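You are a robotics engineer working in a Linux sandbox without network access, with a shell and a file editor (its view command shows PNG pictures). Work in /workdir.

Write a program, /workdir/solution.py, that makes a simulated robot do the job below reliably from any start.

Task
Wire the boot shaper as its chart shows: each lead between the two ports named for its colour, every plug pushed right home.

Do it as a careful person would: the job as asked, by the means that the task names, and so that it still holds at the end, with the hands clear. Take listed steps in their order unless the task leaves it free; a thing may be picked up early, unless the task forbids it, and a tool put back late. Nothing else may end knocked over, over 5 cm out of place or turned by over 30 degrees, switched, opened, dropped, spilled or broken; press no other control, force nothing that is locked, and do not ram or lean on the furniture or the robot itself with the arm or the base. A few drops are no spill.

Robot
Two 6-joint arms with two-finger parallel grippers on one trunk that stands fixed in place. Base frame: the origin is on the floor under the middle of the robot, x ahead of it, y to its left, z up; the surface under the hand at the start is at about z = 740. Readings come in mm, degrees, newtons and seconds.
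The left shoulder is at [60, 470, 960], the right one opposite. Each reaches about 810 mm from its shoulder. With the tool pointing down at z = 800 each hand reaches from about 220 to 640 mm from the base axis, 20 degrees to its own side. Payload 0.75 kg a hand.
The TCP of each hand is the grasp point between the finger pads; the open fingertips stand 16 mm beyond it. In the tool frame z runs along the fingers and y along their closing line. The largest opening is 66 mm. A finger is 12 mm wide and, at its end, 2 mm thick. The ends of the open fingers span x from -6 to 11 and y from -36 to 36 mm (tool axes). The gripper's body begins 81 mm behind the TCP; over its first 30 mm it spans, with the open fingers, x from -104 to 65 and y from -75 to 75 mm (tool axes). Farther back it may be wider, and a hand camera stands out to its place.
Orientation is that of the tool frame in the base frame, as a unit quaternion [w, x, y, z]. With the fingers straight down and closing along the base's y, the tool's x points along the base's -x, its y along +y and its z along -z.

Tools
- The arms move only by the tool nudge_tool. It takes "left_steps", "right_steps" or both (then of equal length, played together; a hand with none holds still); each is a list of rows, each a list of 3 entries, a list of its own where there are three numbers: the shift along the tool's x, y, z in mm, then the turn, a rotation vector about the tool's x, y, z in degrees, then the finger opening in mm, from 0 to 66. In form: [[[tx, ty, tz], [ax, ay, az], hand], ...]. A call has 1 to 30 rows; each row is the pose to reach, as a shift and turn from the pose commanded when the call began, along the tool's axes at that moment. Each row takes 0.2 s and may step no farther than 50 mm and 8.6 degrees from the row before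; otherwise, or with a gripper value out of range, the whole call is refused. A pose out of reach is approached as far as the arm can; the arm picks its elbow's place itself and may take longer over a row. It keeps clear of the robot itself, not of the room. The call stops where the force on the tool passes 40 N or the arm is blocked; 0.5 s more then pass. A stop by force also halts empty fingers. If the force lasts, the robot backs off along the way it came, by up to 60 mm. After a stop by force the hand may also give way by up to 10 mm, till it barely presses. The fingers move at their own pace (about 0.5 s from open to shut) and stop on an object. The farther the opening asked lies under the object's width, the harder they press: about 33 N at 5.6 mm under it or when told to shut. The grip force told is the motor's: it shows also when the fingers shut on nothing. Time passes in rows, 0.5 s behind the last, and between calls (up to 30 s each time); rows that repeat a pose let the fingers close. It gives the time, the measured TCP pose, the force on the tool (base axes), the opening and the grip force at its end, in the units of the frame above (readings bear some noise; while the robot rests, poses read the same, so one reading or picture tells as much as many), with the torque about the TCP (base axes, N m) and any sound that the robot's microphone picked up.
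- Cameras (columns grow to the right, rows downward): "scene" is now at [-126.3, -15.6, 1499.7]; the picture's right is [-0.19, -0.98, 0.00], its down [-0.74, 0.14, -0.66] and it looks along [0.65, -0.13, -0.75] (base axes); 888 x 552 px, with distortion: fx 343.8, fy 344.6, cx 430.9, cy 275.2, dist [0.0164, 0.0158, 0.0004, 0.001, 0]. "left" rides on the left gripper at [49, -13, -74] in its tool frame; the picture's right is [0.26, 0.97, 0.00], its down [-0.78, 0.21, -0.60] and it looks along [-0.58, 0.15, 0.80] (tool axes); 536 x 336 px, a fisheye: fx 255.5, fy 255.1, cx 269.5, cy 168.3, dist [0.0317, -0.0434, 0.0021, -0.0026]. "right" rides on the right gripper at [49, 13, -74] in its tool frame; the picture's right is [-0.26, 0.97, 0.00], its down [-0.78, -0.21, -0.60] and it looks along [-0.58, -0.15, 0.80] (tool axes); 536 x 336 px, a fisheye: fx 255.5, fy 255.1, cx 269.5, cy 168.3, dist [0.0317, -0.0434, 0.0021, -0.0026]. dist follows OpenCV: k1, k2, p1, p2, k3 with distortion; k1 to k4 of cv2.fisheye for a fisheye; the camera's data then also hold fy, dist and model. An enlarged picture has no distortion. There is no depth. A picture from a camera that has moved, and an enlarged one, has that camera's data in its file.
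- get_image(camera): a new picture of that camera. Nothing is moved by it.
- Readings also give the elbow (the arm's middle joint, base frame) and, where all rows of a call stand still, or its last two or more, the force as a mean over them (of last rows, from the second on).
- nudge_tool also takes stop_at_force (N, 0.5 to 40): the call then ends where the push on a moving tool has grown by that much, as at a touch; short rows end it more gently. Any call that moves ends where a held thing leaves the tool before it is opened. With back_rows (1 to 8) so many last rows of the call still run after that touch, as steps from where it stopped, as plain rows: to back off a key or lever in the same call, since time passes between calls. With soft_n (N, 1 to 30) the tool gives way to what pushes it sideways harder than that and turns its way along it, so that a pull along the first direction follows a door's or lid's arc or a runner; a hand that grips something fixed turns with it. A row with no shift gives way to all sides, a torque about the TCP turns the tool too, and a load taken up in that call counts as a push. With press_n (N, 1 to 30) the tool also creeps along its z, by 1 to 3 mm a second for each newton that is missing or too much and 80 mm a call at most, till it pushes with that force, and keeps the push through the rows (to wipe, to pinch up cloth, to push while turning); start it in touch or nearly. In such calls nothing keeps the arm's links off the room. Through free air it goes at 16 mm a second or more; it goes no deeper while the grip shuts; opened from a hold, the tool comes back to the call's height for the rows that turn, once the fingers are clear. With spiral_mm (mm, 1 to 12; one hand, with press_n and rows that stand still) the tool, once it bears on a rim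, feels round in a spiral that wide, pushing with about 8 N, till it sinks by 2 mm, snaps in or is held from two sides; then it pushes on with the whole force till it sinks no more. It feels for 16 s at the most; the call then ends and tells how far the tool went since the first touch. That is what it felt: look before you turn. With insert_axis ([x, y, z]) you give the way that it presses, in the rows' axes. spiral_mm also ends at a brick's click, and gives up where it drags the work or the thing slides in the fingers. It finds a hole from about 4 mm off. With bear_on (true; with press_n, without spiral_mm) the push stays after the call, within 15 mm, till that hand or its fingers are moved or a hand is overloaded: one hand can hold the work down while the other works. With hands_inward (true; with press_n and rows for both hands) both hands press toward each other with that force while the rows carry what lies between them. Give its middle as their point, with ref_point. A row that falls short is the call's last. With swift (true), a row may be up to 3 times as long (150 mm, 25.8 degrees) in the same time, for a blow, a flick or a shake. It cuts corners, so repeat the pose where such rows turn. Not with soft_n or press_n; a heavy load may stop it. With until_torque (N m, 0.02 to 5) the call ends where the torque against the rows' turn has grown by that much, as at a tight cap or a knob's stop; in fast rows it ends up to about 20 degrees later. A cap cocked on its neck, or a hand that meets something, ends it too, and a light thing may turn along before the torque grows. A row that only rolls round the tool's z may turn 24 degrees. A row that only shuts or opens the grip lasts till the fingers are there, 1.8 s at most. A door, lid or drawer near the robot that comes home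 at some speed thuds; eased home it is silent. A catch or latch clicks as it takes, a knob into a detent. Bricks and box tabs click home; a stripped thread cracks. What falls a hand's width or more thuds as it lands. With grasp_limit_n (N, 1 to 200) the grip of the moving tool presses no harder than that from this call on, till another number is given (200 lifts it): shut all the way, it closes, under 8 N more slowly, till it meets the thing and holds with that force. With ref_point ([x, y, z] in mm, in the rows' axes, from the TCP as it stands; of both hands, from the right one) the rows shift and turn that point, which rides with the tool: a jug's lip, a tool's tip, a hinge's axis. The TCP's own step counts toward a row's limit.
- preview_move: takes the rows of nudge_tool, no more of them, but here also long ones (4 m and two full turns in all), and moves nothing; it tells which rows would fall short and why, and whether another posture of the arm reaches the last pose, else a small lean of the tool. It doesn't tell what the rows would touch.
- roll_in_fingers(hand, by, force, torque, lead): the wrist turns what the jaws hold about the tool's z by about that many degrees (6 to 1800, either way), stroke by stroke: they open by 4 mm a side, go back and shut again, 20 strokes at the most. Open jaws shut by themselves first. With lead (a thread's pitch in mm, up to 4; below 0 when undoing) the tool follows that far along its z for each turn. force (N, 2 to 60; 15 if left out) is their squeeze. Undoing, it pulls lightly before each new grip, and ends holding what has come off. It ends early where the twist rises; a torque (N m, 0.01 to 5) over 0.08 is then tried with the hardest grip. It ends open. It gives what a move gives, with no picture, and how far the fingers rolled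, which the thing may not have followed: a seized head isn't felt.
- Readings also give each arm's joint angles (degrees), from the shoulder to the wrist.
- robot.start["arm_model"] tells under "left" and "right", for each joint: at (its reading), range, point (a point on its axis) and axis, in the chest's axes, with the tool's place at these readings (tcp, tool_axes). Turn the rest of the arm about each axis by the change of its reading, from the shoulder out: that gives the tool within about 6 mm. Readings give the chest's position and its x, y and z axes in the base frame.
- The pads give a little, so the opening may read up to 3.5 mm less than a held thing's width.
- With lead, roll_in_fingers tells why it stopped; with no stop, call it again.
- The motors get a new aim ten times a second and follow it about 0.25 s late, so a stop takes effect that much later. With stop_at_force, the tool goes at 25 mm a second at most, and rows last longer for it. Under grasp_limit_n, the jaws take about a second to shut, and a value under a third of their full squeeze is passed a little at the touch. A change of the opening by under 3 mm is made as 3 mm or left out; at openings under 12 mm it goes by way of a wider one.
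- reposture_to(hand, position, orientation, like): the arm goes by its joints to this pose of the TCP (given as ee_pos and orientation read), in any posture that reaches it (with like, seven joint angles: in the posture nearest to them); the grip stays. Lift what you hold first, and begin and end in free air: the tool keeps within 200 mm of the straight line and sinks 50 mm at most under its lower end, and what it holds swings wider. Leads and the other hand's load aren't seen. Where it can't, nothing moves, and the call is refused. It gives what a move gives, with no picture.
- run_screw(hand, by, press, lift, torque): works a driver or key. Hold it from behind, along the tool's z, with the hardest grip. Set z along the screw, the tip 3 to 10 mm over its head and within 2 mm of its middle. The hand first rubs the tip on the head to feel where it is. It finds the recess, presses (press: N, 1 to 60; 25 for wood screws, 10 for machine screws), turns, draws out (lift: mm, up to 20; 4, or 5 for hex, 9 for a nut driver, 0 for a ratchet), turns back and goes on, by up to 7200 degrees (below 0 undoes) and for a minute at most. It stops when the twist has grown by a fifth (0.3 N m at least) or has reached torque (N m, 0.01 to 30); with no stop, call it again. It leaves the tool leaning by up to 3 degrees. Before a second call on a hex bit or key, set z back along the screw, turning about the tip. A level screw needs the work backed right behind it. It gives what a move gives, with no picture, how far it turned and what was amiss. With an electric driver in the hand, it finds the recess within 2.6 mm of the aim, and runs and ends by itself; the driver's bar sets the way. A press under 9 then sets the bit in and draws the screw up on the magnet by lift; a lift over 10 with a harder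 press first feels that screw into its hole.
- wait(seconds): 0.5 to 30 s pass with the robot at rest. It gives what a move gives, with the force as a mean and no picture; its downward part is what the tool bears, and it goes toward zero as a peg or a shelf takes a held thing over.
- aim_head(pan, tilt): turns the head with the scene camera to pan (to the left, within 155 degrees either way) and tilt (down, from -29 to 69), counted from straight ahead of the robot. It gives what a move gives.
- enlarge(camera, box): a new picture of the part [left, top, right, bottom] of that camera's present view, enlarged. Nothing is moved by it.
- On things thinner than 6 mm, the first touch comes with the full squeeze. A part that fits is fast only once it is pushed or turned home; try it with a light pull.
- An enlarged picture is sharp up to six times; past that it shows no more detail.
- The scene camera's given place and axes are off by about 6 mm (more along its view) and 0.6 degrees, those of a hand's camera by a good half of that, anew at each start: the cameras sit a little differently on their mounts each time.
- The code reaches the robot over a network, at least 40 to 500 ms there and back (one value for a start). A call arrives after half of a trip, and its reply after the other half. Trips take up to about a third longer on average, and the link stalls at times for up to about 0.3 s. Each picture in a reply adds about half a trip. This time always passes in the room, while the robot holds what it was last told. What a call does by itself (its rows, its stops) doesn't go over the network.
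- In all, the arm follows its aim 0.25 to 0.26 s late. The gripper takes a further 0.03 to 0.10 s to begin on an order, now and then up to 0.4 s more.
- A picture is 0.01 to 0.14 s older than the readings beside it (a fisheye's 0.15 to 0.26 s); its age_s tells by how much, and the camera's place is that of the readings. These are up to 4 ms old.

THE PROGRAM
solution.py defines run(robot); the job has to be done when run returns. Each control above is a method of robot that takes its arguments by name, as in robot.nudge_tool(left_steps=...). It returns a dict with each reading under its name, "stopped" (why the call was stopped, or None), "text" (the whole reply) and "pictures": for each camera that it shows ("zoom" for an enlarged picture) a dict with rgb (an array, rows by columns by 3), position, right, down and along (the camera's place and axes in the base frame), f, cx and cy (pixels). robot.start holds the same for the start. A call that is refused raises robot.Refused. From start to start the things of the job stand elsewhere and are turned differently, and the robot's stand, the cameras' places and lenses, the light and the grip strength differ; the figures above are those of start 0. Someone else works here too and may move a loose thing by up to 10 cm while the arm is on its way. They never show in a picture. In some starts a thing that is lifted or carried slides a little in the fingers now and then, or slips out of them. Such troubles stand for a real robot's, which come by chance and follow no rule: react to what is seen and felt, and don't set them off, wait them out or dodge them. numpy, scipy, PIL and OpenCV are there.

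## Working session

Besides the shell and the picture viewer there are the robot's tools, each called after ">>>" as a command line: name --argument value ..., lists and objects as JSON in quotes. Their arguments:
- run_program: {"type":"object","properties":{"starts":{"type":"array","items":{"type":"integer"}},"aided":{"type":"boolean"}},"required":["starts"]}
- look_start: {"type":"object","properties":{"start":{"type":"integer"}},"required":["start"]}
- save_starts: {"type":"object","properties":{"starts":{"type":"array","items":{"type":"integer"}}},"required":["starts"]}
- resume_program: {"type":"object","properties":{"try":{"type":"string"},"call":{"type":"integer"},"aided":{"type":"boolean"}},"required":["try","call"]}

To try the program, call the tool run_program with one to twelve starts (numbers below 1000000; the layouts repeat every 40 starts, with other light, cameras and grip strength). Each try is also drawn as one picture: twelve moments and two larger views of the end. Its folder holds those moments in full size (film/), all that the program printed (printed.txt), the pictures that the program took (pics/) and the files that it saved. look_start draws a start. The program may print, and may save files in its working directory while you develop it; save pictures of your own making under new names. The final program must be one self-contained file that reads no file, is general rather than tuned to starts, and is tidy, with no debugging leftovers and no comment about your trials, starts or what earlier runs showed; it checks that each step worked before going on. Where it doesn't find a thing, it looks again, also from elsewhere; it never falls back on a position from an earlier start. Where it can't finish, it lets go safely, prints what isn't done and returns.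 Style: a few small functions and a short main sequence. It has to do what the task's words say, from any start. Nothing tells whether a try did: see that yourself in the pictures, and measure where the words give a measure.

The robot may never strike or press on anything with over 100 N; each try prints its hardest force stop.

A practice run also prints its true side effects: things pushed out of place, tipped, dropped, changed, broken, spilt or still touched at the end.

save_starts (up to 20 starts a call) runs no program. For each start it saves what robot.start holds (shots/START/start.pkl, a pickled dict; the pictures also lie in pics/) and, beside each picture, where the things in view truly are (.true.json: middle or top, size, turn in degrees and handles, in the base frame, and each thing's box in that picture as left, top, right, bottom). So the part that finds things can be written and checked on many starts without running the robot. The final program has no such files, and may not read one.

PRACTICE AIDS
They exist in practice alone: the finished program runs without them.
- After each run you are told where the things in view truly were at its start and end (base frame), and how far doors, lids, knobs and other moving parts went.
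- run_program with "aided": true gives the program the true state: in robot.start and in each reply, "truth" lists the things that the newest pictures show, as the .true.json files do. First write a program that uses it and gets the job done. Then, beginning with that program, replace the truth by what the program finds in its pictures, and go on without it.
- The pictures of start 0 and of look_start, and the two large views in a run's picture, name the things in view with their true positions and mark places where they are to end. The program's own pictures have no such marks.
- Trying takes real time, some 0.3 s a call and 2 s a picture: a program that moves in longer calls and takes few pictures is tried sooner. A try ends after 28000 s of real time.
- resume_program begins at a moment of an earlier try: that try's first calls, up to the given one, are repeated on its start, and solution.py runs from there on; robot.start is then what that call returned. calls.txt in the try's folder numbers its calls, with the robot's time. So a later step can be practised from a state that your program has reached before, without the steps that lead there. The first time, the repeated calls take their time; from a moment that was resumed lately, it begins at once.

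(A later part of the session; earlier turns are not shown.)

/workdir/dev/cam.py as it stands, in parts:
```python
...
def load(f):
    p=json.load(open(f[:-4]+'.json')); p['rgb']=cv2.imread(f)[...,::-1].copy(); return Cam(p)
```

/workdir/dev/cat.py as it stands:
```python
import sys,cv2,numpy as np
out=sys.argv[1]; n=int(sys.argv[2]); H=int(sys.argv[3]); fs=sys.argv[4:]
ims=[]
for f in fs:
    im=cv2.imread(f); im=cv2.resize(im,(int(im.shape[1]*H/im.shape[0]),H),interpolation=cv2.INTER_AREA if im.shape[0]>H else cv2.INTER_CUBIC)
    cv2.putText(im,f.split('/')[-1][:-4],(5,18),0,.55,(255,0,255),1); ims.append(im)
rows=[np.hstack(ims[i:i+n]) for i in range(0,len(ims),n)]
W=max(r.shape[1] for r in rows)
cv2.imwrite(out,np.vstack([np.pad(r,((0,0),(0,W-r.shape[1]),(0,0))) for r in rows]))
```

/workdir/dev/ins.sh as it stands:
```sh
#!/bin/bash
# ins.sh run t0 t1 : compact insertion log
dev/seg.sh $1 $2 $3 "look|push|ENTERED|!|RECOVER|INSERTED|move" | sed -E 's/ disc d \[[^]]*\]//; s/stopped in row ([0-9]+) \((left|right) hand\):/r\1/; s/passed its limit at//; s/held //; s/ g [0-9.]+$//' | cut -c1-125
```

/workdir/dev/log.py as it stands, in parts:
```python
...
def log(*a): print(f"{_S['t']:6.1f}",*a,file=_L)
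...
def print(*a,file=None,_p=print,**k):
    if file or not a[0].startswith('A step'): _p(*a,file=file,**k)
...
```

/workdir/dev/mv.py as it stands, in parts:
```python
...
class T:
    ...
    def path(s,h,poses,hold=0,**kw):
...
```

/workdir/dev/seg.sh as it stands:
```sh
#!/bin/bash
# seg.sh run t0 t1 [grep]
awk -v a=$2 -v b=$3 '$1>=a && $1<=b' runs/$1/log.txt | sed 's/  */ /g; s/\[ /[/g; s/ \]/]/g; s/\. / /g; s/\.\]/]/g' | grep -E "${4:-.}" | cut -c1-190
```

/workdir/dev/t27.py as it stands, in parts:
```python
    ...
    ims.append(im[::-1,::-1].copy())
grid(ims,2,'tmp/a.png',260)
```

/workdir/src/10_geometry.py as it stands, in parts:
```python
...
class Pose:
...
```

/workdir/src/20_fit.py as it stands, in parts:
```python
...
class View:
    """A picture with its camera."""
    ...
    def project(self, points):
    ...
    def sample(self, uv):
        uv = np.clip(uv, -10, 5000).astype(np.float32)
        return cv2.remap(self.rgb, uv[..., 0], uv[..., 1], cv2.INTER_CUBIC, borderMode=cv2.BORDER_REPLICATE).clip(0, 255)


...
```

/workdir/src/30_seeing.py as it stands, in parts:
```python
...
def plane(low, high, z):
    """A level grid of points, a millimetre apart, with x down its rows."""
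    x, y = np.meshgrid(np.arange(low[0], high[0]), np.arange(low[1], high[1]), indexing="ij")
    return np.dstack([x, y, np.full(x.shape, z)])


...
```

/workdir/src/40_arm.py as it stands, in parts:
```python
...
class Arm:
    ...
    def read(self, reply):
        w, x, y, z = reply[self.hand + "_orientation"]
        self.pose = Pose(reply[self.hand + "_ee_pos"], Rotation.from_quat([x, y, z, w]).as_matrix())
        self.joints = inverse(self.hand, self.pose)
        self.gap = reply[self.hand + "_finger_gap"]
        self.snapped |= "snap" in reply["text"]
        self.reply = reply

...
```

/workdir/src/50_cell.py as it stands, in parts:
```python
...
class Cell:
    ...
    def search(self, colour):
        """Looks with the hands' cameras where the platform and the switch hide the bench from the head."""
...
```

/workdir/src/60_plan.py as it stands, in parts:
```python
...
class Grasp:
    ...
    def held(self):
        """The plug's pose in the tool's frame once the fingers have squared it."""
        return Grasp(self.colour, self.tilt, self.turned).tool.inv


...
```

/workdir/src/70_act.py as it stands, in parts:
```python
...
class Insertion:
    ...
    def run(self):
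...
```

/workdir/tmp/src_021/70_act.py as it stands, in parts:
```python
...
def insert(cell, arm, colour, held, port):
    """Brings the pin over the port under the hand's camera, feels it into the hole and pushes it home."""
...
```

```bash
cd /workdir && cat > dev/downs.py <<'EOF'
import sys,re,numpy as np
np.set_printoptions(precision=0,suppress=True)
for d in sys.argv[1:]:
    out=[]
    for l in open(d+'/log.txt'):
        p=l.split()
        if len(p)<2: continue
        if p[1]=='SURVEY': col=p[3]
        if p[1]=='PLAN': stops=[]; kind=re.search(r't(\d\d)/',l).group(1); piv='-> (' in l; down=None; hand=p[2][0]; held=None
        if p[1]=='!' and 'touch' in l: stops.append(re.search(r'row (\d+)',l).group(1))
        if p[1]=='sight': yaw=np.radians(float(re.search(r' y(-?\d+)',l).group(1))); z=re.search(r',(\d+) y',l).group(1); pit=re.search(r' p(-?\d+)',l).group(1)
        if p[1]=='down' and not piv:
            e=np.array([float(x) for x in re.findall(r'\[([-\d. ]+)\]',l)[1].split()]); down=(e[0]*np.cos(yaw)+e[1]*np.sin(yaw),e[2]); t=p[0]
        if p[1]=='grip' and p[2]=='0' and down and not piv and float(p[4])<5: out.append(f"{t} {hand}{col[:3]} z{z} p{pit} st{'+'.join(stops)} dx{down[0]:.0f} dz{down[1]:.0f} MISS"); down=None
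        if p[1]=='held' and down: held=[float(x) for x in re.findall(r'\[([-\d. ]+)\]',l)[0].split()]
        if p[1]=='ENTERED' and down and held:
            out.append(f"{t} {hand}{col[:3]} z{z} p{pit} st{'+'.join(stops)} dx{down[0]:.0f} dz{down[1]:.0f} h{held[0]:.0f},{held[2]:.0f} e{last[0]:.0f},{last[2]:.0f}"); down=None
        if p[1]=='look': last=[float(x) for x in re.findall(r'\[([-\d. ]+)\]',l)[0].split()]
    print(d[-3:],' | '.join(out))
EOF
python dev/downs.py runs/023_start{0,5,7,12,18,22,31}
```

```text
rt0 36.4 lred z749 p1 st3 dx2 dz2 h-3,-3 e-2,-4 | 408.0 rgre z740 p-3 st2 dx1 dz4 h-0,-2 e0,-3 | 511.6 rblu z744 p-3 st5 dx0 dz-0 h-0,1 e-1,1 | 587.2 rblu z741 p-4 st5 dx-0 dz-1 h-1,2 e-1,1 | 662.1 ryel z741 p-4 st5 dx-0 dz-2 h0,2 e1,1 | 777.7 ryel z740 p-8 st2+3 dx-1 dz6 h3,-5 e3,-5 | 939.0 ryel z742 p-18 st3+5 dx-1 dz4 h2,-6 e2,-9 | 1103.0 lbla z761 p-2 st8 dx1 dz-18 h4,-0 e3,-2 | 1172.2 lbla z750 p-4 st5 dx1 dz-2 h-1,1 e-0,1 | 1377.7 ryel z740 p-4 st3+3 dx1 dz6 h2,-1 e3,-1 | 1534.0 ryel z758 p-2 st3+5 dx10 dz-4 MISS | 1895.0 lgre z741 p-5 st2 dx2 dz4 h1,-3 e0,-4
rt5 31.6 lred z750 p-1 st5 dx-1 dz1 h0,-2 e-1,-4 | 129.2 lred z747 p-1 st4 dx-0 dz-1 h2,2 e4,-0 | 185.4 rblu z745 p-2 st3 dx1 dz2 h-1,-2 e-2,-3 | 247.0 rblu z754 p-7 st6 dx1 dz-6 h-2,-1 e-2,-1 | 304.8 ryel z745 p-6 st3+4 dx1 dz3 h1,-3 e0,-5 | 410.1 ryel z747 p-6 st5 dx0 dz-1 h0,-0 e0,-1 | 515.8 lgre z749 p-5 st2 dx2 dz4 h-3,-8 e-5,-8 | 886.3 lbla z750 p-4 st3+3 dx0 dz2 h-2,-2 e-4,-3 | 2154.4 lgre z751 p-1 st2+4 dx-6 dz10 MISS | 2198.5 lgre z751 p1 st5 dx1 dz-3 h3,0 e5,5 | 2357.0 lgre z748 p-6 st4 dx-0 dz1 h-2,2 e-4,7 | 2544.0 lgre z748 p-6 st5 dx-0 dz-2 h3,-4 e4,2
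rt7 32.8 lred z745 p-1 st4 dx-0 dz0 h1,0 e2,0 | 224.6 lred z750 p-2 st5 dx-0 dz-1 h2,0 e1,1 | 601.8 lgre z748 p-9 st4+2 dx4 dz14 MISS | 753.8 ryel z747 p-5 st3 dx1 dz1 h-2,-1 e-2,-0 | 943.6 lyel z746 p-3 st5 dx1 dz-1 h-2,1 e-4,1 | 1001.9 lbla z746 p-3 st2+4 dx0 dz2 h-0,-1 e-0,-1
t12 38.5 lred z747 p0 st5 dx0 dz-1 h-1,2 e-2,1 | 373.9 ryel z746 p-3 st4 dx0 dz-1 h1,2 e1,1 | 489.2 ryel z749 p-3 st3+3 dx1 dz5 h-2,-3 e-2,-4 | 833.8 lbla z748 p-4 st2 dx1 dz4 h0,-5 e-1,-6 | 967.6 lbla z748 p-2 st4 dx1 dz-0 h-1,-1 e-2,-0 | 1029.3 rblu z742 p-2 st3+3 dx0 dz6 h-0,-3 e-0,-5 | 1397.3 lgre z751 p-3 st6 dx0 dz-6 h-0,3 e-0,2
t18 30.6 lred z748 p-1 st5 dx1 dz-1 h-2,2 e-3,0 | 118.4 rblu z747 p-1 st5 dx-0 dz-1 h0,1 e-0,0 | 391.0 ryel z747 p-1 st4 dx0 dz-1 h-0,-2 e-1,-2 | 487.9 ryel z746 p-5 st3+4 dx2 dz5 h1,-5 e0,-6 | 691.9 lgre z749 p-3 st6 dx1 dz-5 h-1,7 e-1,6 | 828.2 lbla z747 p-3 st5 dx-1 dz-1 h1,1 e-1,0 | 890.3 lbla z750 p-1 st2+3 dx0 dz8 h-1,-8 e-2,-8 | 1025.3 lbla z749 p-2 st2+4 dx-1 dz8 h1,-7 e1,-7
t22 29.9 lred z747 p-1 st3 dx1 dz2 h-2,-2 e-1,-4 | 99.7 lred z751 p-0 st5 dx1 dz-2 h-6,-5 e-9,2 | 318.1 rblu z746 p-3 st3+5 dx2 dz8 h-4,-6 e-4,-6 | 492.9 rgre z746 p-2 st3 dx1 dz3 h-1,-3 e-2,-4 | 742.8 ryel z747 p-3 st3+3 dx-0 dz4 h-1,-5 e-2,-5 | 798.3 ryel z751 p-3 st6 dx2 dz-4 h-2,0 e-2,-0 | 872.9 lbla z750 p-2 st5 dx0 dz-2 h0,2 e-1,2 | 930.7 rbla z760 p-7 st4 dx1 dz-5 MISS | 992.0 rbla z746 p-5 st5 dx4 dz3 MISS | 1190.9 rbla z750 p-1 st3+5+4 dx4 dz10 MISS | 1328.0 rbla z751 p-3 st3 dx1 dz4 MISS | 1505.4 rbla z751 p-1 st3 dx4 dz1 h1,-5 e1,-6
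t31 30.0 lred z751 p1 st5 dx1 dz-2 h-2,2 e-3,0 | 91.5 lred z743 p-1 st5 dx0 dz-1 h2,3 e2,1 | 151.5 rblu z747 p1 st4 dx-0 dz1 h2,-0 e2,-2 | 345.6 ryel z737 p-4 st3 dx-2 dz3 h3,-2 e0,5 | 452.7 rgre z743 p-5 st4 dx0 dz2 h-1,-2 e-1,-2 | 546.0 lgre z752 p-3 st1+2 dx-2 dz9 MISS | 573.6 lgre z753 p-3 st3 dx2 dz5 h-1,-6 e-0,-7 | 665.5 lgre z752 p-1 st5 dx1 dz-3 h1,3 e1,1 | 961.8 ryel z792 p1 st5 dx1 dz0 h-3,0 e-4,-1 | 1047.0 lbla z747 p-4 st3+4 dx4 dz-1 h-4,-1 e-3,-2 | 1149.7 rbla z745 p-1 st3+3 dx3 dz8 MISS | 1176.7 rbla z743 p-2 st2+4 dx-0 dz5 h0,-9 e-0,-10 | 1398.3 rblu z738 p-2 st4 dx-0 dz2 h1,-1 e1,-1
```

```bash
cd /workdir && cat > dev/before.py <<'EOF'
import sys,re,glob,subprocess
# before.py PATTERN kind maxn runs... : montage of the last picture(s) before each matching RECOVER/TROUBLE line
pat,back,maxn=sys.argv[1],int(sys.argv[2]),int(sys.argv[3]); files=[]
for d in sys.argv[4:]:
    vs=[]; n=0
    for l in open(d+'/log.txt'):
        m=re.search(r' (v\d\d\d)',l)
        if m: vs.append((m.group(1),l.strip()))
        if 'RECOVER' in l and re.search(pat,l) and n<maxn:
            n+=1
            for v,line in vs[-back:]: files+=glob.glob(f'{d}/{v}*.jpg'); print(d[-2:],re.sub(' +',' ',line)[:110])
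subprocess.run(['python','dev/cat.py','tmp/a.png','6','300']+files)
EOF
python dev/before.py "got away" 1 3 runs/023_start{0,5,7,18,22,31}; dev/seg.sh 023_start7 91 130 | cut -c1-150
```

```text
t0 144.6 sight v021 (378,68,747 y-132 p-2) d [ 0.5 4.4 -8.2] [ 50 37 -42]
t0 747.9 sight v106 (338,-174,741 y165 p-0) d [ 13.6 -14.5 -6.2] [ 41 59 -59]
t0 906.9 sight v133 (311,-155,734 y146 p1) d [ -3.5 6.6 -10.4] [ 2 82 94]
t5 383.9 sight v068 (301,-54,755 y163 p0) d [ 8.7 -2.9 -1.2] [ 3 64 94]
t5 485.3 sight v083 (413,1,764 y11 p1) d [-22.9 -12.8 -10.4] [ 7 95 5]
t5 612.9 sight v105 (423,64,759 y-107 p1) d [ -3.6 -13.4 -8.3] [15 62 88]
t7 120.8 sight v020 (360,288,755 y-176 p0) d [-4.1 10.7 1.8] [13 81 98]
t7 160.0 sight v024 (363,322,759 y-180 p-0) d [12.8 13.4 9.9] [11 60 93]
t7 198.2 sight v028 (354,306,759 y-172 p-2) d [-7.5 2.1 -3.5] [ 5 81 90]
18 461.4 sight v078 (301,-238,759 y-159 p-2) d [ 5. 3. -0.1] [ 3 62 95]
18 1099.8 sight v185 (302,185,743 y-165 p-1) d [ 6.4 4.5 -7.3] [ 5 53 69]
18 1175.7 sight v195 (301,180,744 y-169 p-1) d [ 3.7 6. -7. ] [ 3 55 68]
22 394.8 sight v064 (422,-164,753 y147 p-2) d [-13. 15.9 -8.8] [56 56 84]
31 1124.9 sight v189 (324,-253,736 y-109 p-0) d [-0.5 24.7 -9.7] [37 37 84]
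 100.0 sight v018 (461,248,750 y-150 p-7) d [-0.9 6.5 3] [100 76 99]
 102.8 sight v019 (462,249,750 y-150 p-10) d [1.4 1.5 -0.4] [100 84 100]
 107.0 ! stopped in row 5 (left hand): touch
 107.0 down [467.5 253.1 761] err [0.4 0.8 0.1]
 108.5 grip 0 -> 13.8 [467.7 253 761.1]
 110.2 move 3 [473.5 257.2 813.3] err [0.4 1.1 8.2] rot [-0.1 -0.1 0.1] sag [-0 -1.3 -0.4 -0 -0 0] 
 117.3 ! stopped in row 6 (left hand): touch
 117.3 down [370.1 279.7 760.6] err [0.4 -1 2.3]
 117.3 REGRASP
 118.8 grip 18 -> 18.0 [370.3 281.1 760.4]
 120.8 sight v020 (360,288,755 y-176 p0) d [-4.1 10.7 1.8] [13 81 98]
 120.8 RECOVER Trouble('the plug got away between the fingers')
 123.2 grip 28 -> 27.9 [371.3 280.5 762.4]
 125.3 TROUBLE Trouble('the plug got away between the fingers')
```

View /workdir/tmp/a.png

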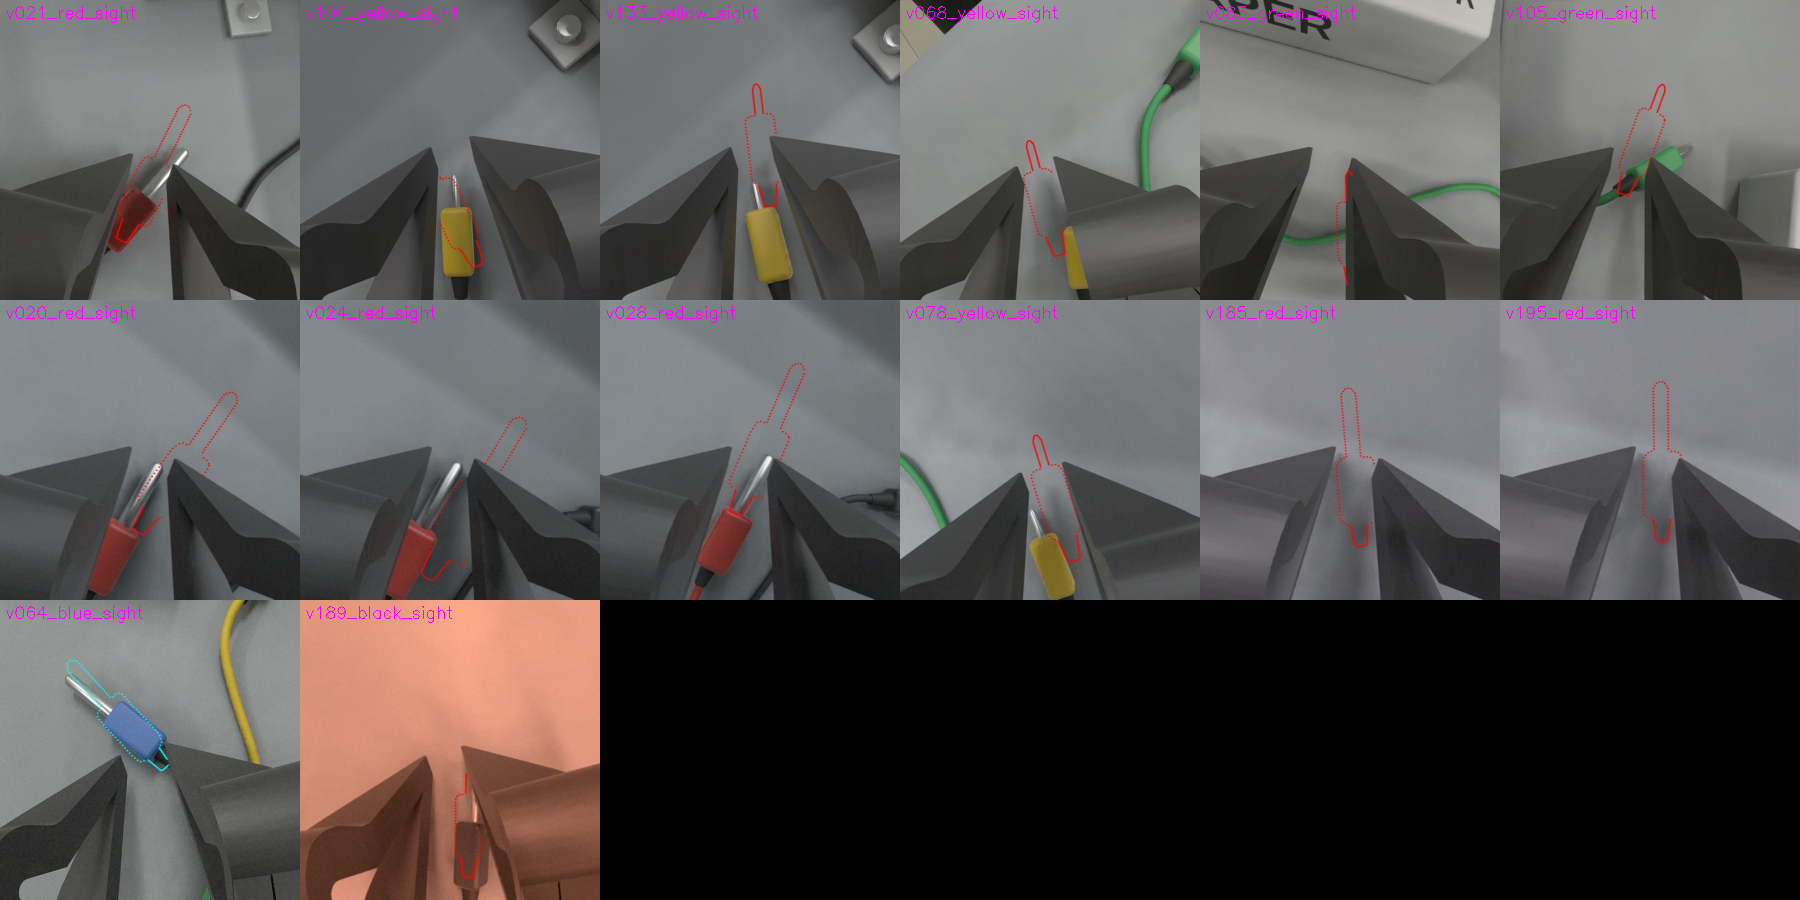

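```bash
cd /workdir; python dev/before.py "closed to (0.0|1[0-9])" 1 4 runs/023_start{0,7,12,22,31} | cut -c1-100
```

```text
t0 1035.1 cable v155 (390,-194,746 y158 p0) guess (390,-192,746 y161 p0)
t0 1242.9 cable v183 (390,-190,746 y-173 p-0) guess (385,-185,746 y179 p0)
t0 1526.4 sight v217 (327,-198,758 y160 p-2) d [-21.8 3.3 3.1] [53 96 94]
t7 286.9 sight v043 (528,-195,749 y-85 p-0) d [-0.6 0.2 -1.1] [100 93 99]
t7 596.8 sight v090 (446,28,748 y-131 p-9) d [ 0.9 1. -1.9] [99 92 84]
12 1215.7 sight v178 (495,-31,778 y160 p-3) d [ 13. -24.6 -4.5] [39 68 80]
12 1458.7 sight v207 (461,-74,749 y-136 p-10) d [0.9 0.3 1.3] [ 99 100 98]
12 1495.6 sight v210 (459,-78,745 y-132 p-6) d [0.3 0.5 2.7] [100 98 99]
12 1532.6 sight v213 (457,-80,744 y-129 p-5) d [-0.5 -0.6 2.3] [99 99 99]
22 926.9 sight v157 (412,108,760 y79 p-7) d [ 0.6 3.1 -4.2] [86 81 98]
22 958.2 sight v160 (433,81,744 y78 p-7) d [ 1.7 0.7 -0.9] [97 87 99]
22 988.4 sight v163 (444,88,746 y75 p-5) d [1.1 9.7 4.8] [78 82 99]
22 1324.1 sight v211 (353,-255,751 y-145 p-3) d [-0.7 1.4 1. ] [62 86 97]
31 541.5 sight v100 (311,27,752 y-167 p-3) d [ 0.3 1. -2.2] [100 100 98]
31 714.0 sight v134 (476,-88,746 y-78 p-8) d [-0.2 -1.3 -2.8] [96 48 87]
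31 1016.6 sight v175 (475,-90,748 y-114 p13) d [-2.1 0.2 0.4] [96 91 90]
31 1145.3 sight v192 (331,-240,745 y-112 p-1) d [-2.5 0.1 -1. ] [98 88 98]
```

View /workdir/tmp/a.png

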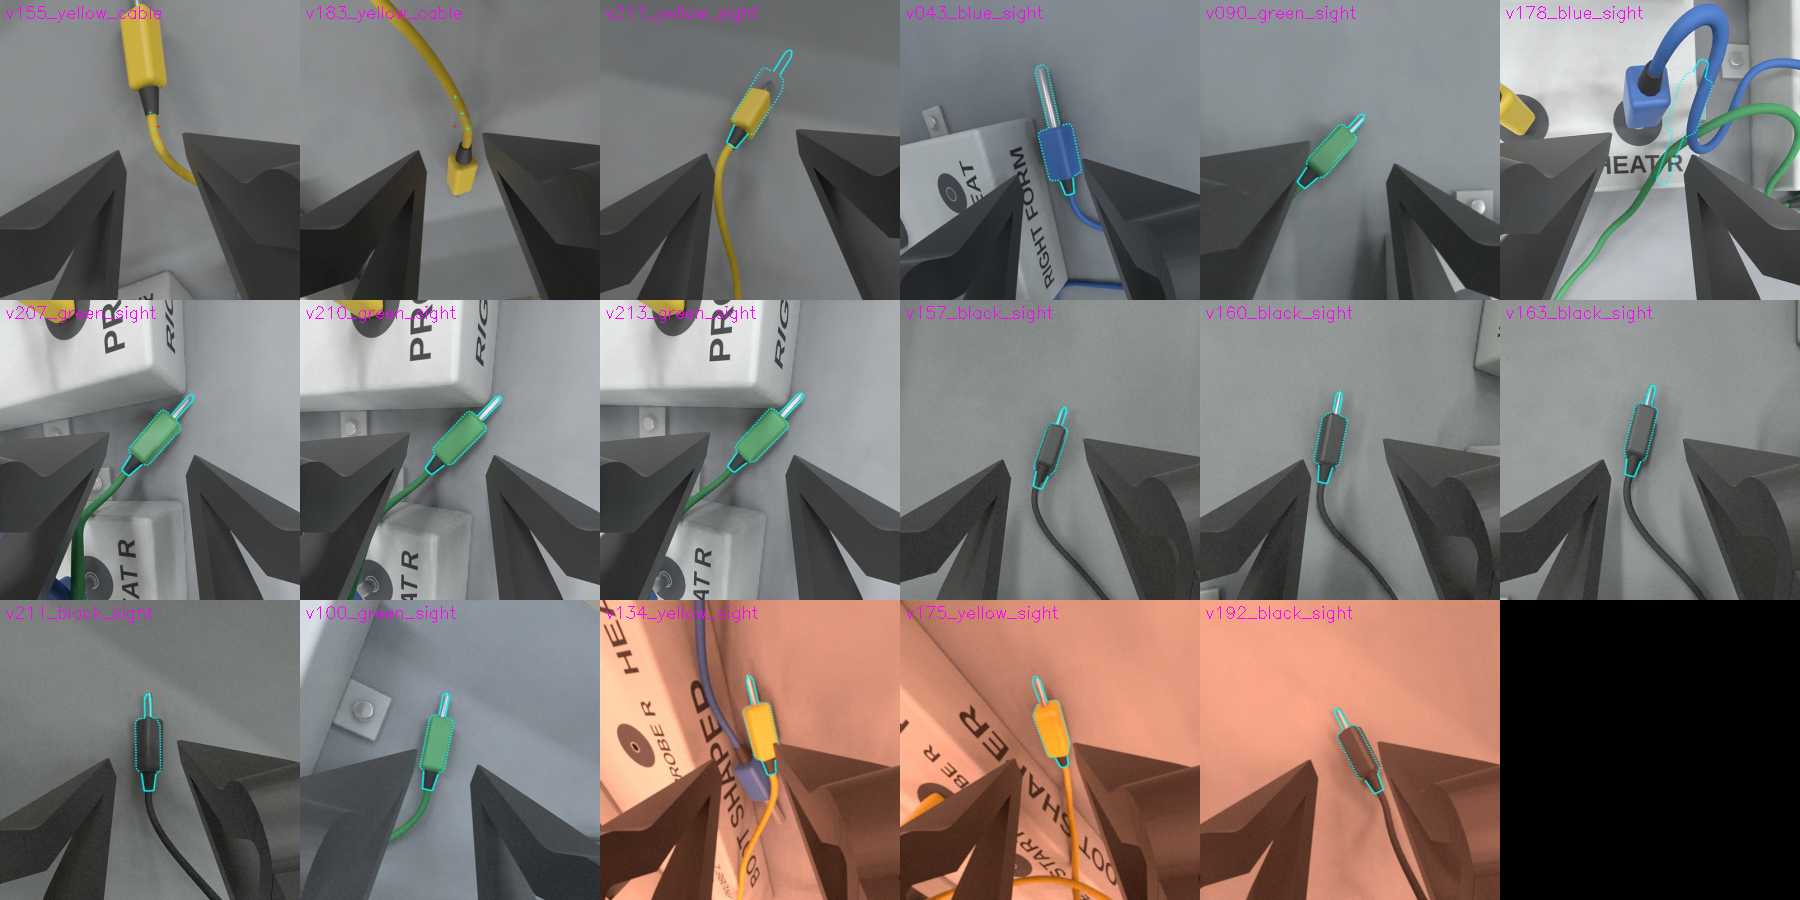

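```bash
cd /workdir && dev/ins.sh 023_start12 385 440 | grep -v -E "push|move" | cut -c1-110 | head -14; R=runs/023_start12; S=runs/023_start31; grep -h -B3 "no way" runs/023_start{0,18,22,31,12}/log.txt | grep -E "SURVEY|conf" | sed 's/  */ /g; s/ p-\?0//g' | awk '/SURVEY/{k=$4; c[k $NF]++; show=(c[k $NF]==1)} show' | cut -c1-200 | head -24; python dev/cat.py tmp/a.png 6 300 $R/v05[6-9]*.jpg $R/v06[0-3]*.jpg $S/v06[0-3]*.jpg
```

```text
 389.4 look v058 [1.4 0.6 0.8] [0 2 0] [100 100 100] 100 tip [-12.8 -0.6] gap 22.9 lean [2 0] tz [(820, 2)]
 391.9 look v059 [1.3 0.8 0.6] [-1 1 0] [100 100 100] 100 tip [-0.5 1] gap 16.3 lean [1 0] tz [(814, 0)]
 398.0 look v060 [1.2 0.8 0.6] [-1 1 0] [100 100 100] 100 tip [3 2.8] gap 13.7 lean [-1 0] tz [(811, 2)]
 400.3 look v061 [1.4 0.6 0.7] [-1 1 0] [100 100 100] 100 tip [-0.4 0.1] gap 14.6 lean [0 0] tz [(812, 1)]
 406.1 look v062 [1.2 0.7 0.6] [-1 1 0] [100 96 99] 100 tip [0.8 -0.1] gap 10.9 lean [-1 0] tz [(808, 1)]
 408.4 look v063 [1 0.4 0.9] [-2 2 0] [100 92 100] 100 tip [0.7 -1.8] gap 16.0 lean [0 0] tz [(813, 0)]
 410.6 look v064 [1.1 0.3 0.6] [-2 2 0] [100 97 100] 100 tip [2 0.1] gap 18.2 lean [0 0] tz [(816, 0)]
 416.8 look v065 [1.2 0.7 0.9] [-2 0 1] [100 99 100] 100 tip [1.9 0.4] gap 12.9 lean [1 0] tz [(810, 0)]
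 419.2 look v066 [1.2 0.8 0.7] [-2 1 1] [100 100 100] 100 tip [0.3 2.1] gap 17.9 lean [-1 0] tz [(815, 0)]
 421.4 look v067 [1.4 0.6 0.8] [-2 1 1] [100 98 100] 100 tip [-1 0.1] gap 17.9 lean [0 0] tz [(815, 0)]
 427.4 look v068 [0.9 0.8 0.9] [-2 2 1] [100 98 98] 100 tip [1.6 -0.3] gap 9.5 lean [-1 0] tz [(807, 0)]
 429.8 look v069 [0.9 0.7 0.8] [-2 1 0] [100 93 100] 100 tip [1.2 -1] gap 15.3 lean [1 0] tz [(813, 2)]
 432.0 look v070 [1.6 0.7 0.7] [-2 2 0] [100 100 100] 100 tip [3.2 0.7] gap 19.4 lean [-1 0] tz [(817, 1)]
 438.2 look v071 [1.3 0.8 0.5] [-2 2 1] [100 98 96] 100 tip [1.6 -0.2] gap 9.1 lean [0 0] tz [(806, 1)]
 461.9 SURVEY v062 green (488,-52,746 y126) | true [485, -48, 753]t64 [532, 6, 797]t1
 461.9 conf (488,-52,746 y126)3.7/0.98 (487,-52,745 y-72)1.9/0.63
 81.1 SURVEY v015 red (474,43,748 y-120) | true [532, 162, 789]t0 [476, 29, 750]t77
 81.1 conf (475,43,746 y-120)3.6/0.97 (475,40,746 y36)2.3/0.42
 335.1 SURVEY v057 blue | true [529, -240, 789]t0 [532, -62, 794]t1
 335.1 conf 
 358.1 conf 
 367.8 conf 
 263.4 SURVEY v044 red | true [579, 240, 789]t0 [582, 62, 795]t1
 263.4 conf (597,65,791 y-180)3.3/0.81 (595,63,789 y24)2.7/0.46
 286.2 conf (669,367,720 y-150)1.1/0.29 (663,365,717 y-6)1.4/0.31
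 295.9 conf (610,90,790 y-138)0.8/0.47 (610,90,790 y30)1.5/0.41 (608,79,800 y-126)2.0/0.57 (603,76,798 y24)1.6/0.49
1480.5 SURVEY v246 yellow (488,-93,746 y-78) | true [487, -94, 748]t92 [532, -106, 797]t0
1480.5 conf (489,-93,745 y-78)3.7/0.94 (493,-102,747 y126)2.4/0.49
1284.4 SURVEY v184 blue | true [482, -12, 802]t1 [479, -190, 789]t0
1284.4 conf (509,-13,796 y168)2.6/0.38 (499,-12,789 y18)2.6/0.50
1309.6 conf 
1320.2 conf (470,-163,751 y-168)-0.1/0.02 (470,-163,751 y-12)0.7/0.04
1644.5 SURVEY v221 blue | true [482, -13, 802]t1 [479, -190, 789]t1
1644.5 conf (497,-13,789 y-174)2.2/0.34 (496,-12,788 y18)2.6/0.46
1670.5 conf 
1681.2 conf (500,-47,800 y120)1.9/0.48 (495,-45,797 y-72)1.2/0.58 (520,-101,764 y132)1.7/0.37 (473,-128,775 y-30)1.8/0.31 (506,-312,699 y-168)0.2/0.07 (506,-312,699 y-24)1.2/0.06
1777.7 SURVEY v240 yellow | true [482, 44, 799]t1 [479, -134, 797]t1
1777.7 conf (491,47,788 y-174)2.6/0.36 (492,48,788 y18)2.7/0.57
```

View /workdir/tmp/a.png

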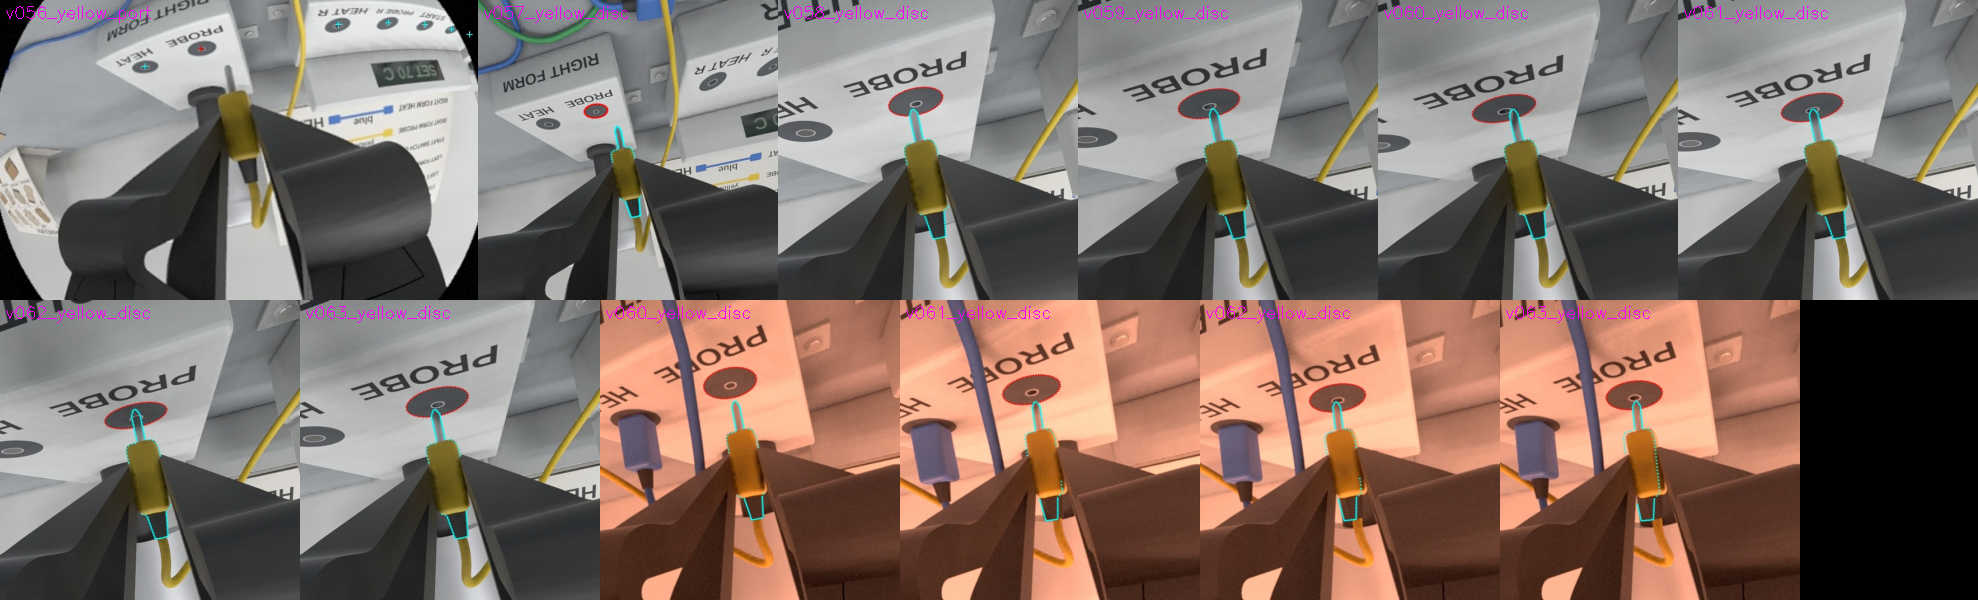

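```bash
cd /workdir && cat > dev/mates.py <<'EOF'
import sys,re,numpy as np
for d in sys.argv[1:]:
    L=open(d+'/log.txt').read().split('\n'); done=set(); pend={}
    for l in L:
        p=l.split()
        if len(p)<3: continue
        T=[(np.array(eval(a),float),b) for a,b in re.findall(r'(\[\d+, -?\d+, \d+\])t(\w+)',l)]
        if p[1]=='SURVEY':
            col=p[3]; before=T; seen=re.findall(r'\((\d+),(-?\d+),\d+ y(-?\d+)',l)
            if col in pend and len(T)==2:
                src,mate,az,name=pend.pop(col); T.sort(key=lambda t:-t[0][2]); port,end=T[0][0],T[1][0]
                f=lambda v:f"{np.hypot(*v[:2]):.0f}@{np.degrees(np.arctan2(v[1],v[0]))%360:.0f}"
                print(d[-2:],col[:3],name[:12].ljust(12),'src',f(src-port),'mate',f(mate-port),'->',f(end-port),'z',int(end[2]),'t',T[1][1],'yaw',int(seen[0][2])%360 if seen else '?','az',az)
        if p[1]=='PLAN':
            ps=[np.array([float(a),float(b),0]) for a,b in re.findall(r'\((\d+),(-?\d+),',l)]; tgt=ps[0]; via=ps[-1]
        if p[1]=='ENTERED': az=p[4]
        if p[1]=='INSERTED' and col not in done and len(before)==2:
            done.add(col); before.sort(key=lambda t:np.hypot(*(t[0]-tgt)[:2])); pend[col]=(via,before[1][0],az,' '.join(p[2:5]).replace(' FORM','F').replace('True','').replace('true',''))
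EOF
python dev/mates.py runs/023_start{0,5,7,12,18,22,31}
```

```text
t0 red LEFTF HEAT   src 168@145 mate 185@249 -> 180@253 z 748 t 80 yaw 258 az 0
t0 gre PROBE L      src 369@244 mate 95@222 -> 72@229 z 753 t 64 yaw 126 az 15
t0 blu RIGHTF HEAT  src 137@246 mate 210@136 -> 197@133 z 747 t 90 yaw 138 az -5
t0 yel RIGHTF PROBE src 307@227 mate 289@171 -> 170@156 z 746 t 90 yaw 162 az 0
t0 bla START SWITCH src 105@148 mate 329@104 -> 197@82 z 746 t 90 yaw 78 az -90
t5 red LEFTF HEAT   src 82@143 mate 243@259 -> 247@259 z 748 t 83 yaw 246 az 20
t5 blu RIGHTF HEAT  src 113@223 mate 231@115 -> 216@116 z 749 t 87 yaw 108 az 0
t5 yel RIGHTF PROBE src 278@200 mate 350@149 -> 164@154 z 746 t 89 yaw 150 az 0
t5 bla START        src 499@118 mate 280@145 -> 204@154 z 746 t 90 yaw 132 az 0
t5 gre PROBE L      src 158@140 mate 56@314 -> 57@312 z 792 t 85 yaw ? az 0
t7 red LEFTF HEAT   src 153@90 mate 185@228 -> 194@230 z 748 t 81 yaw 204 az 15
t7 blu HEAT R       src 325@116 mate 205@256 -> 121@230 z 747 t 90 yaw 192 az -25
t7 gre PROBE L      src 273@160 mate 497@241 -> 190@224 z 748 t 81 yaw 222 az 0
t7 yel RIGHTF PROBE src 318@229 mate 278@171 -> 161@153 z 749 t 77 yaw 156 az 0
t7 bla START        src 393@131 mate 135@165 -> 98@178 z 746 t 90 yaw 192 az 0
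12 red LEFTF HEAT   src 143@104 mate 189@229 -> 178@234 z 747 t 90 yaw 210 az 35
12 yel RIGHTF PROBE src 276@214 mate 175@148 -> 171@139 z 750 t 71 yaw 162 az 0
12 blu RIGHTF HEAT  src 187@240 mate 145@111 -> 145@114 z 748 t 81 yaw 84 az 0
12 gre PROBE L      src 254@232 mate 239@276 -> 239@264 z 751 t 68 yaw 216 az 0
18 red HEAT L       src 389@96 mate 105@127 -> 144@247 z 750 t 77 yaw 240 az 0
18 blu RIGHTF HEAT  src 181@139 mate 171@253 -> 123@266 z 748 t 80 yaw 228 az 0
18 yel RIGHTF PROBE src 319@147 mate 301@200 -> 181@204 z 750 t 71 yaw 198 az 0
18 gre LEFTF PROBE  src 191@236 mate 0@0 -> 178@91 z 797 t 1 yaw 192 az 10
18 bla START        src 508@104 mate 301@133 -> 247@139 z 746 t 90 yaw 120 az 0
22 red LEFTF HEAT   src 206@156 mate 252@232 -> 207@237 z 747 t 90 yaw 240 az 0
22 blu RIGHTF HEAT  src 103@245 mate 201@106 -> 251@104 z 747 t 90 yaw 120 az -15
22 gre PROBE L      src 524@258 mate 250@247 -> 169@252 z 746 t 90 yaw 246 az 25
22 yel RIGHTF PROBE src 212@195 mate 243@119 -> 197@115 z 750 t 81 yaw 120 az -10
22 bla START SWITCH src 136@150 mate 368@109 -> 168@83 z 746 t 90 yaw 78 az -90
31 red LEFTF HEAT   src 115@227 mate 233@121 -> 177@113 z 747 t 90 yaw 114 az 0
31 blu RIGHTF HEAT  src 129@261 mate 174@106 -> 245@101 z 748 t 82 yaw 108 az -10
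31 gre PROBE L      src 407@244 mate 156@213 -> 121@213 z 746 t 90 yaw 150 az 20
31 yel PROBE R      src 73@261 mate 135@260 -> 61@171 z 750 t 103 yaw 258 az 0
31 bla START SWITCH src 478@102 mate 197@94 -> 128@103 z 746 t 90 yaw 90 az -90
```

```bash
cd /workdir && cat dev/viz.py | head -30; python - <<'EOF'
import sys; sys.path.insert(0,'/workdir/dev')
exec(open('/workdir/dev/viz.py').read())
import pickle,glob
d,_,_=pickle.load(open(glob.glob('/workdir/runs/023_start7/v003*.vw')[0],'rb'))
v=View.__new__(View); v.__dict__.update(d); v.pose=Pose(*d['pose']); v.rgb=cv2.imdecode(d['rgb'],1).astype(np.float32)
st=pickle.load(open(sorted(glob.glob('/workdir/runs/023_start7/state_*'),key=lambda f:float(f.split('_')[-1][:-4]))[1],'rb'))
rig=Pose(*st[4]); print(rig.p,st[2])
g=rig(plane((-300,-400),(160,400),3)); im=v.sample(v.project(g))[::-1,::-1]
im=np.ascontiguousarray((255*(im[...,::-1]/255)**.7).astype(np.uint8)); im=cv2.resize(im,None,fx=2,fy=2)
for x in range(-300,160,50): cv2.line(im,(0,2*(159-x)),(1600,2*(159-x)),(0,255,255),1); cv2.putText(im,str(x),(0,2*(159-x)),0,.5,(0,0,255))
for y in range(-400,400,50): cv2.line(im,(2*(399-y),0),(2*(399-y),920),(0,255,255),1); cv2.putText(im,str(y),(2*(399-y),15),0,.5,(0,0,255))
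cv2.imwrite('/workdir/tmp/b.png',im)
EOF
R=runs/023_start22; python dev/cat.py tmp/a.png 6 300 $R/v17[0-2]*.jpg $R/v17[5-7]*.jpg; dev/ins.sh 023_start22 1085 1116 | cut -c1-120
```

```text
import glob,pickle,json
for _f in sorted(glob.glob('/workdir/src/[1-8]*.py')): exec(compile(open(_f).read(),_f,'exec'))
np.set_printoptions(precision=2,suppress=True,linewidth=170)
def loadv(f):
    if f.endswith('.pkl'): return View(list(pickle.load(open(f,'rb'))['pictures'].values())[0])
    p=json.load(open(f[:-4]+'.json')); p['rgb']=cv2.imread(f)[...,::-1]; return View(p)
def draw(v,items,scale=2,gamma=.6,im=None):
    if im is None: im=cv2.resize((255*(v.rgb[...,::-1]/255)**gamma).astype(np.uint8),None,fx=scale,fy=scale,interpolation=cv2.INTER_CUBIC)
    for shape,pose,hid,col in items:
        P,n,k=outline(v,shape,pose,hid)
        for q in (v.project(pose(P))+.5)*scale-.5: cv2.circle(im,(int(q[0]*16),int(q[1]*16)),16,col,-1,cv2.LINE_AA,4)
    return im
def grid(ims,n,out,H=None):
    if H: ims=[cv2.resize(i,(int(i.shape[1]*H/i.shape[0]),H),interpolation=cv2.INTER_AREA) for i in ims]
    h=max(i.shape[0] for i in ims); ims=[np.pad(i,((0,h-i.shape[0]),(0,0),(0,0))) for i in ims]
    rows=[np.hstack(ims[i:i+n]) for i in range(0,len(ims),n)]; W=max(r.shape[1] for r in rows)
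    cv2.imwrite(out,np.vstack([np.pad(r,((0,0),(0,W-r.shape[1]),(0,0))) for r in rows]))
def tool(r,h):
    q=r[h+'_orientation']; return Pose(r[h+'_ee_pos'],Rotation.from_quat([q[1],q[2],q[3],q[0]]).as_matrix())
def loadw(f):
    v=View.__new__(View); v.__dict__=pickle.load(open(f,'rb')); v.pose=Pose(*v.pose); return v
def loadr(f):
    d,fits=pickle.load(open(glob.glob(f+'*.vw')[0],'rb')); v=View.__new__(View); v.__dict__=d; v.pose=Pose(*v.pose); v.rgb=cv2.imdecode(v.rgb,1).astype(np.float32)
    return v,[(Pose(a,b),sp,h,Pose(c,e),sh) for a,b,sp,h,c,e,sh in fits]
[606.03 110.79 740.  ] [0. 0. 0.]
1089.2 ! r3 touch
1099.8 look v173 [-5.8 -0.4 4.7] [0 -2 1] [85 12 65] 100 tip [-116 4.7] gap 68.9 lean [5 2] tz []
1102.8 look v174 [-5.4 -0.8 4.1] [0 -4 2] [31 27 72] 100 tip [2.4 -4.2] gap 17.3 lean [1 2] tz [(831, 5)]
1104.3 look v175 [-6.2 -0.3 5.2] [0 -4 2] [48 15 58] 100 tip [-0.8 1] gap 18.1 lean [0 0] tz [(832, 6)]
1109.8 push [0 0 -6] err [-2.2 -0.3 -4.9] F [1.3, 2.2, -1.9]
1109.8 look v176 [-4.3 -0.4 6] [0 -5 3] [61 0 44] 100 tip [-3.6 -0.6] gap -1.0 lean [1 0] tz [(814, 6)]
1109.8 ENTERED True az 10 q [46 54 73 -92 29 116]
1113.4 push [0 0 -12] err [0.5 0.4 1.8] F [3.2, 1.9, -0.9]
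1113.4 look v177 [-6.2 -0.6 6.4] [-1 -4 3] [100 0 55] 100 tip [-3 -0.2] gap 0.7 lean [0 0] tz [(814, 6)]
```

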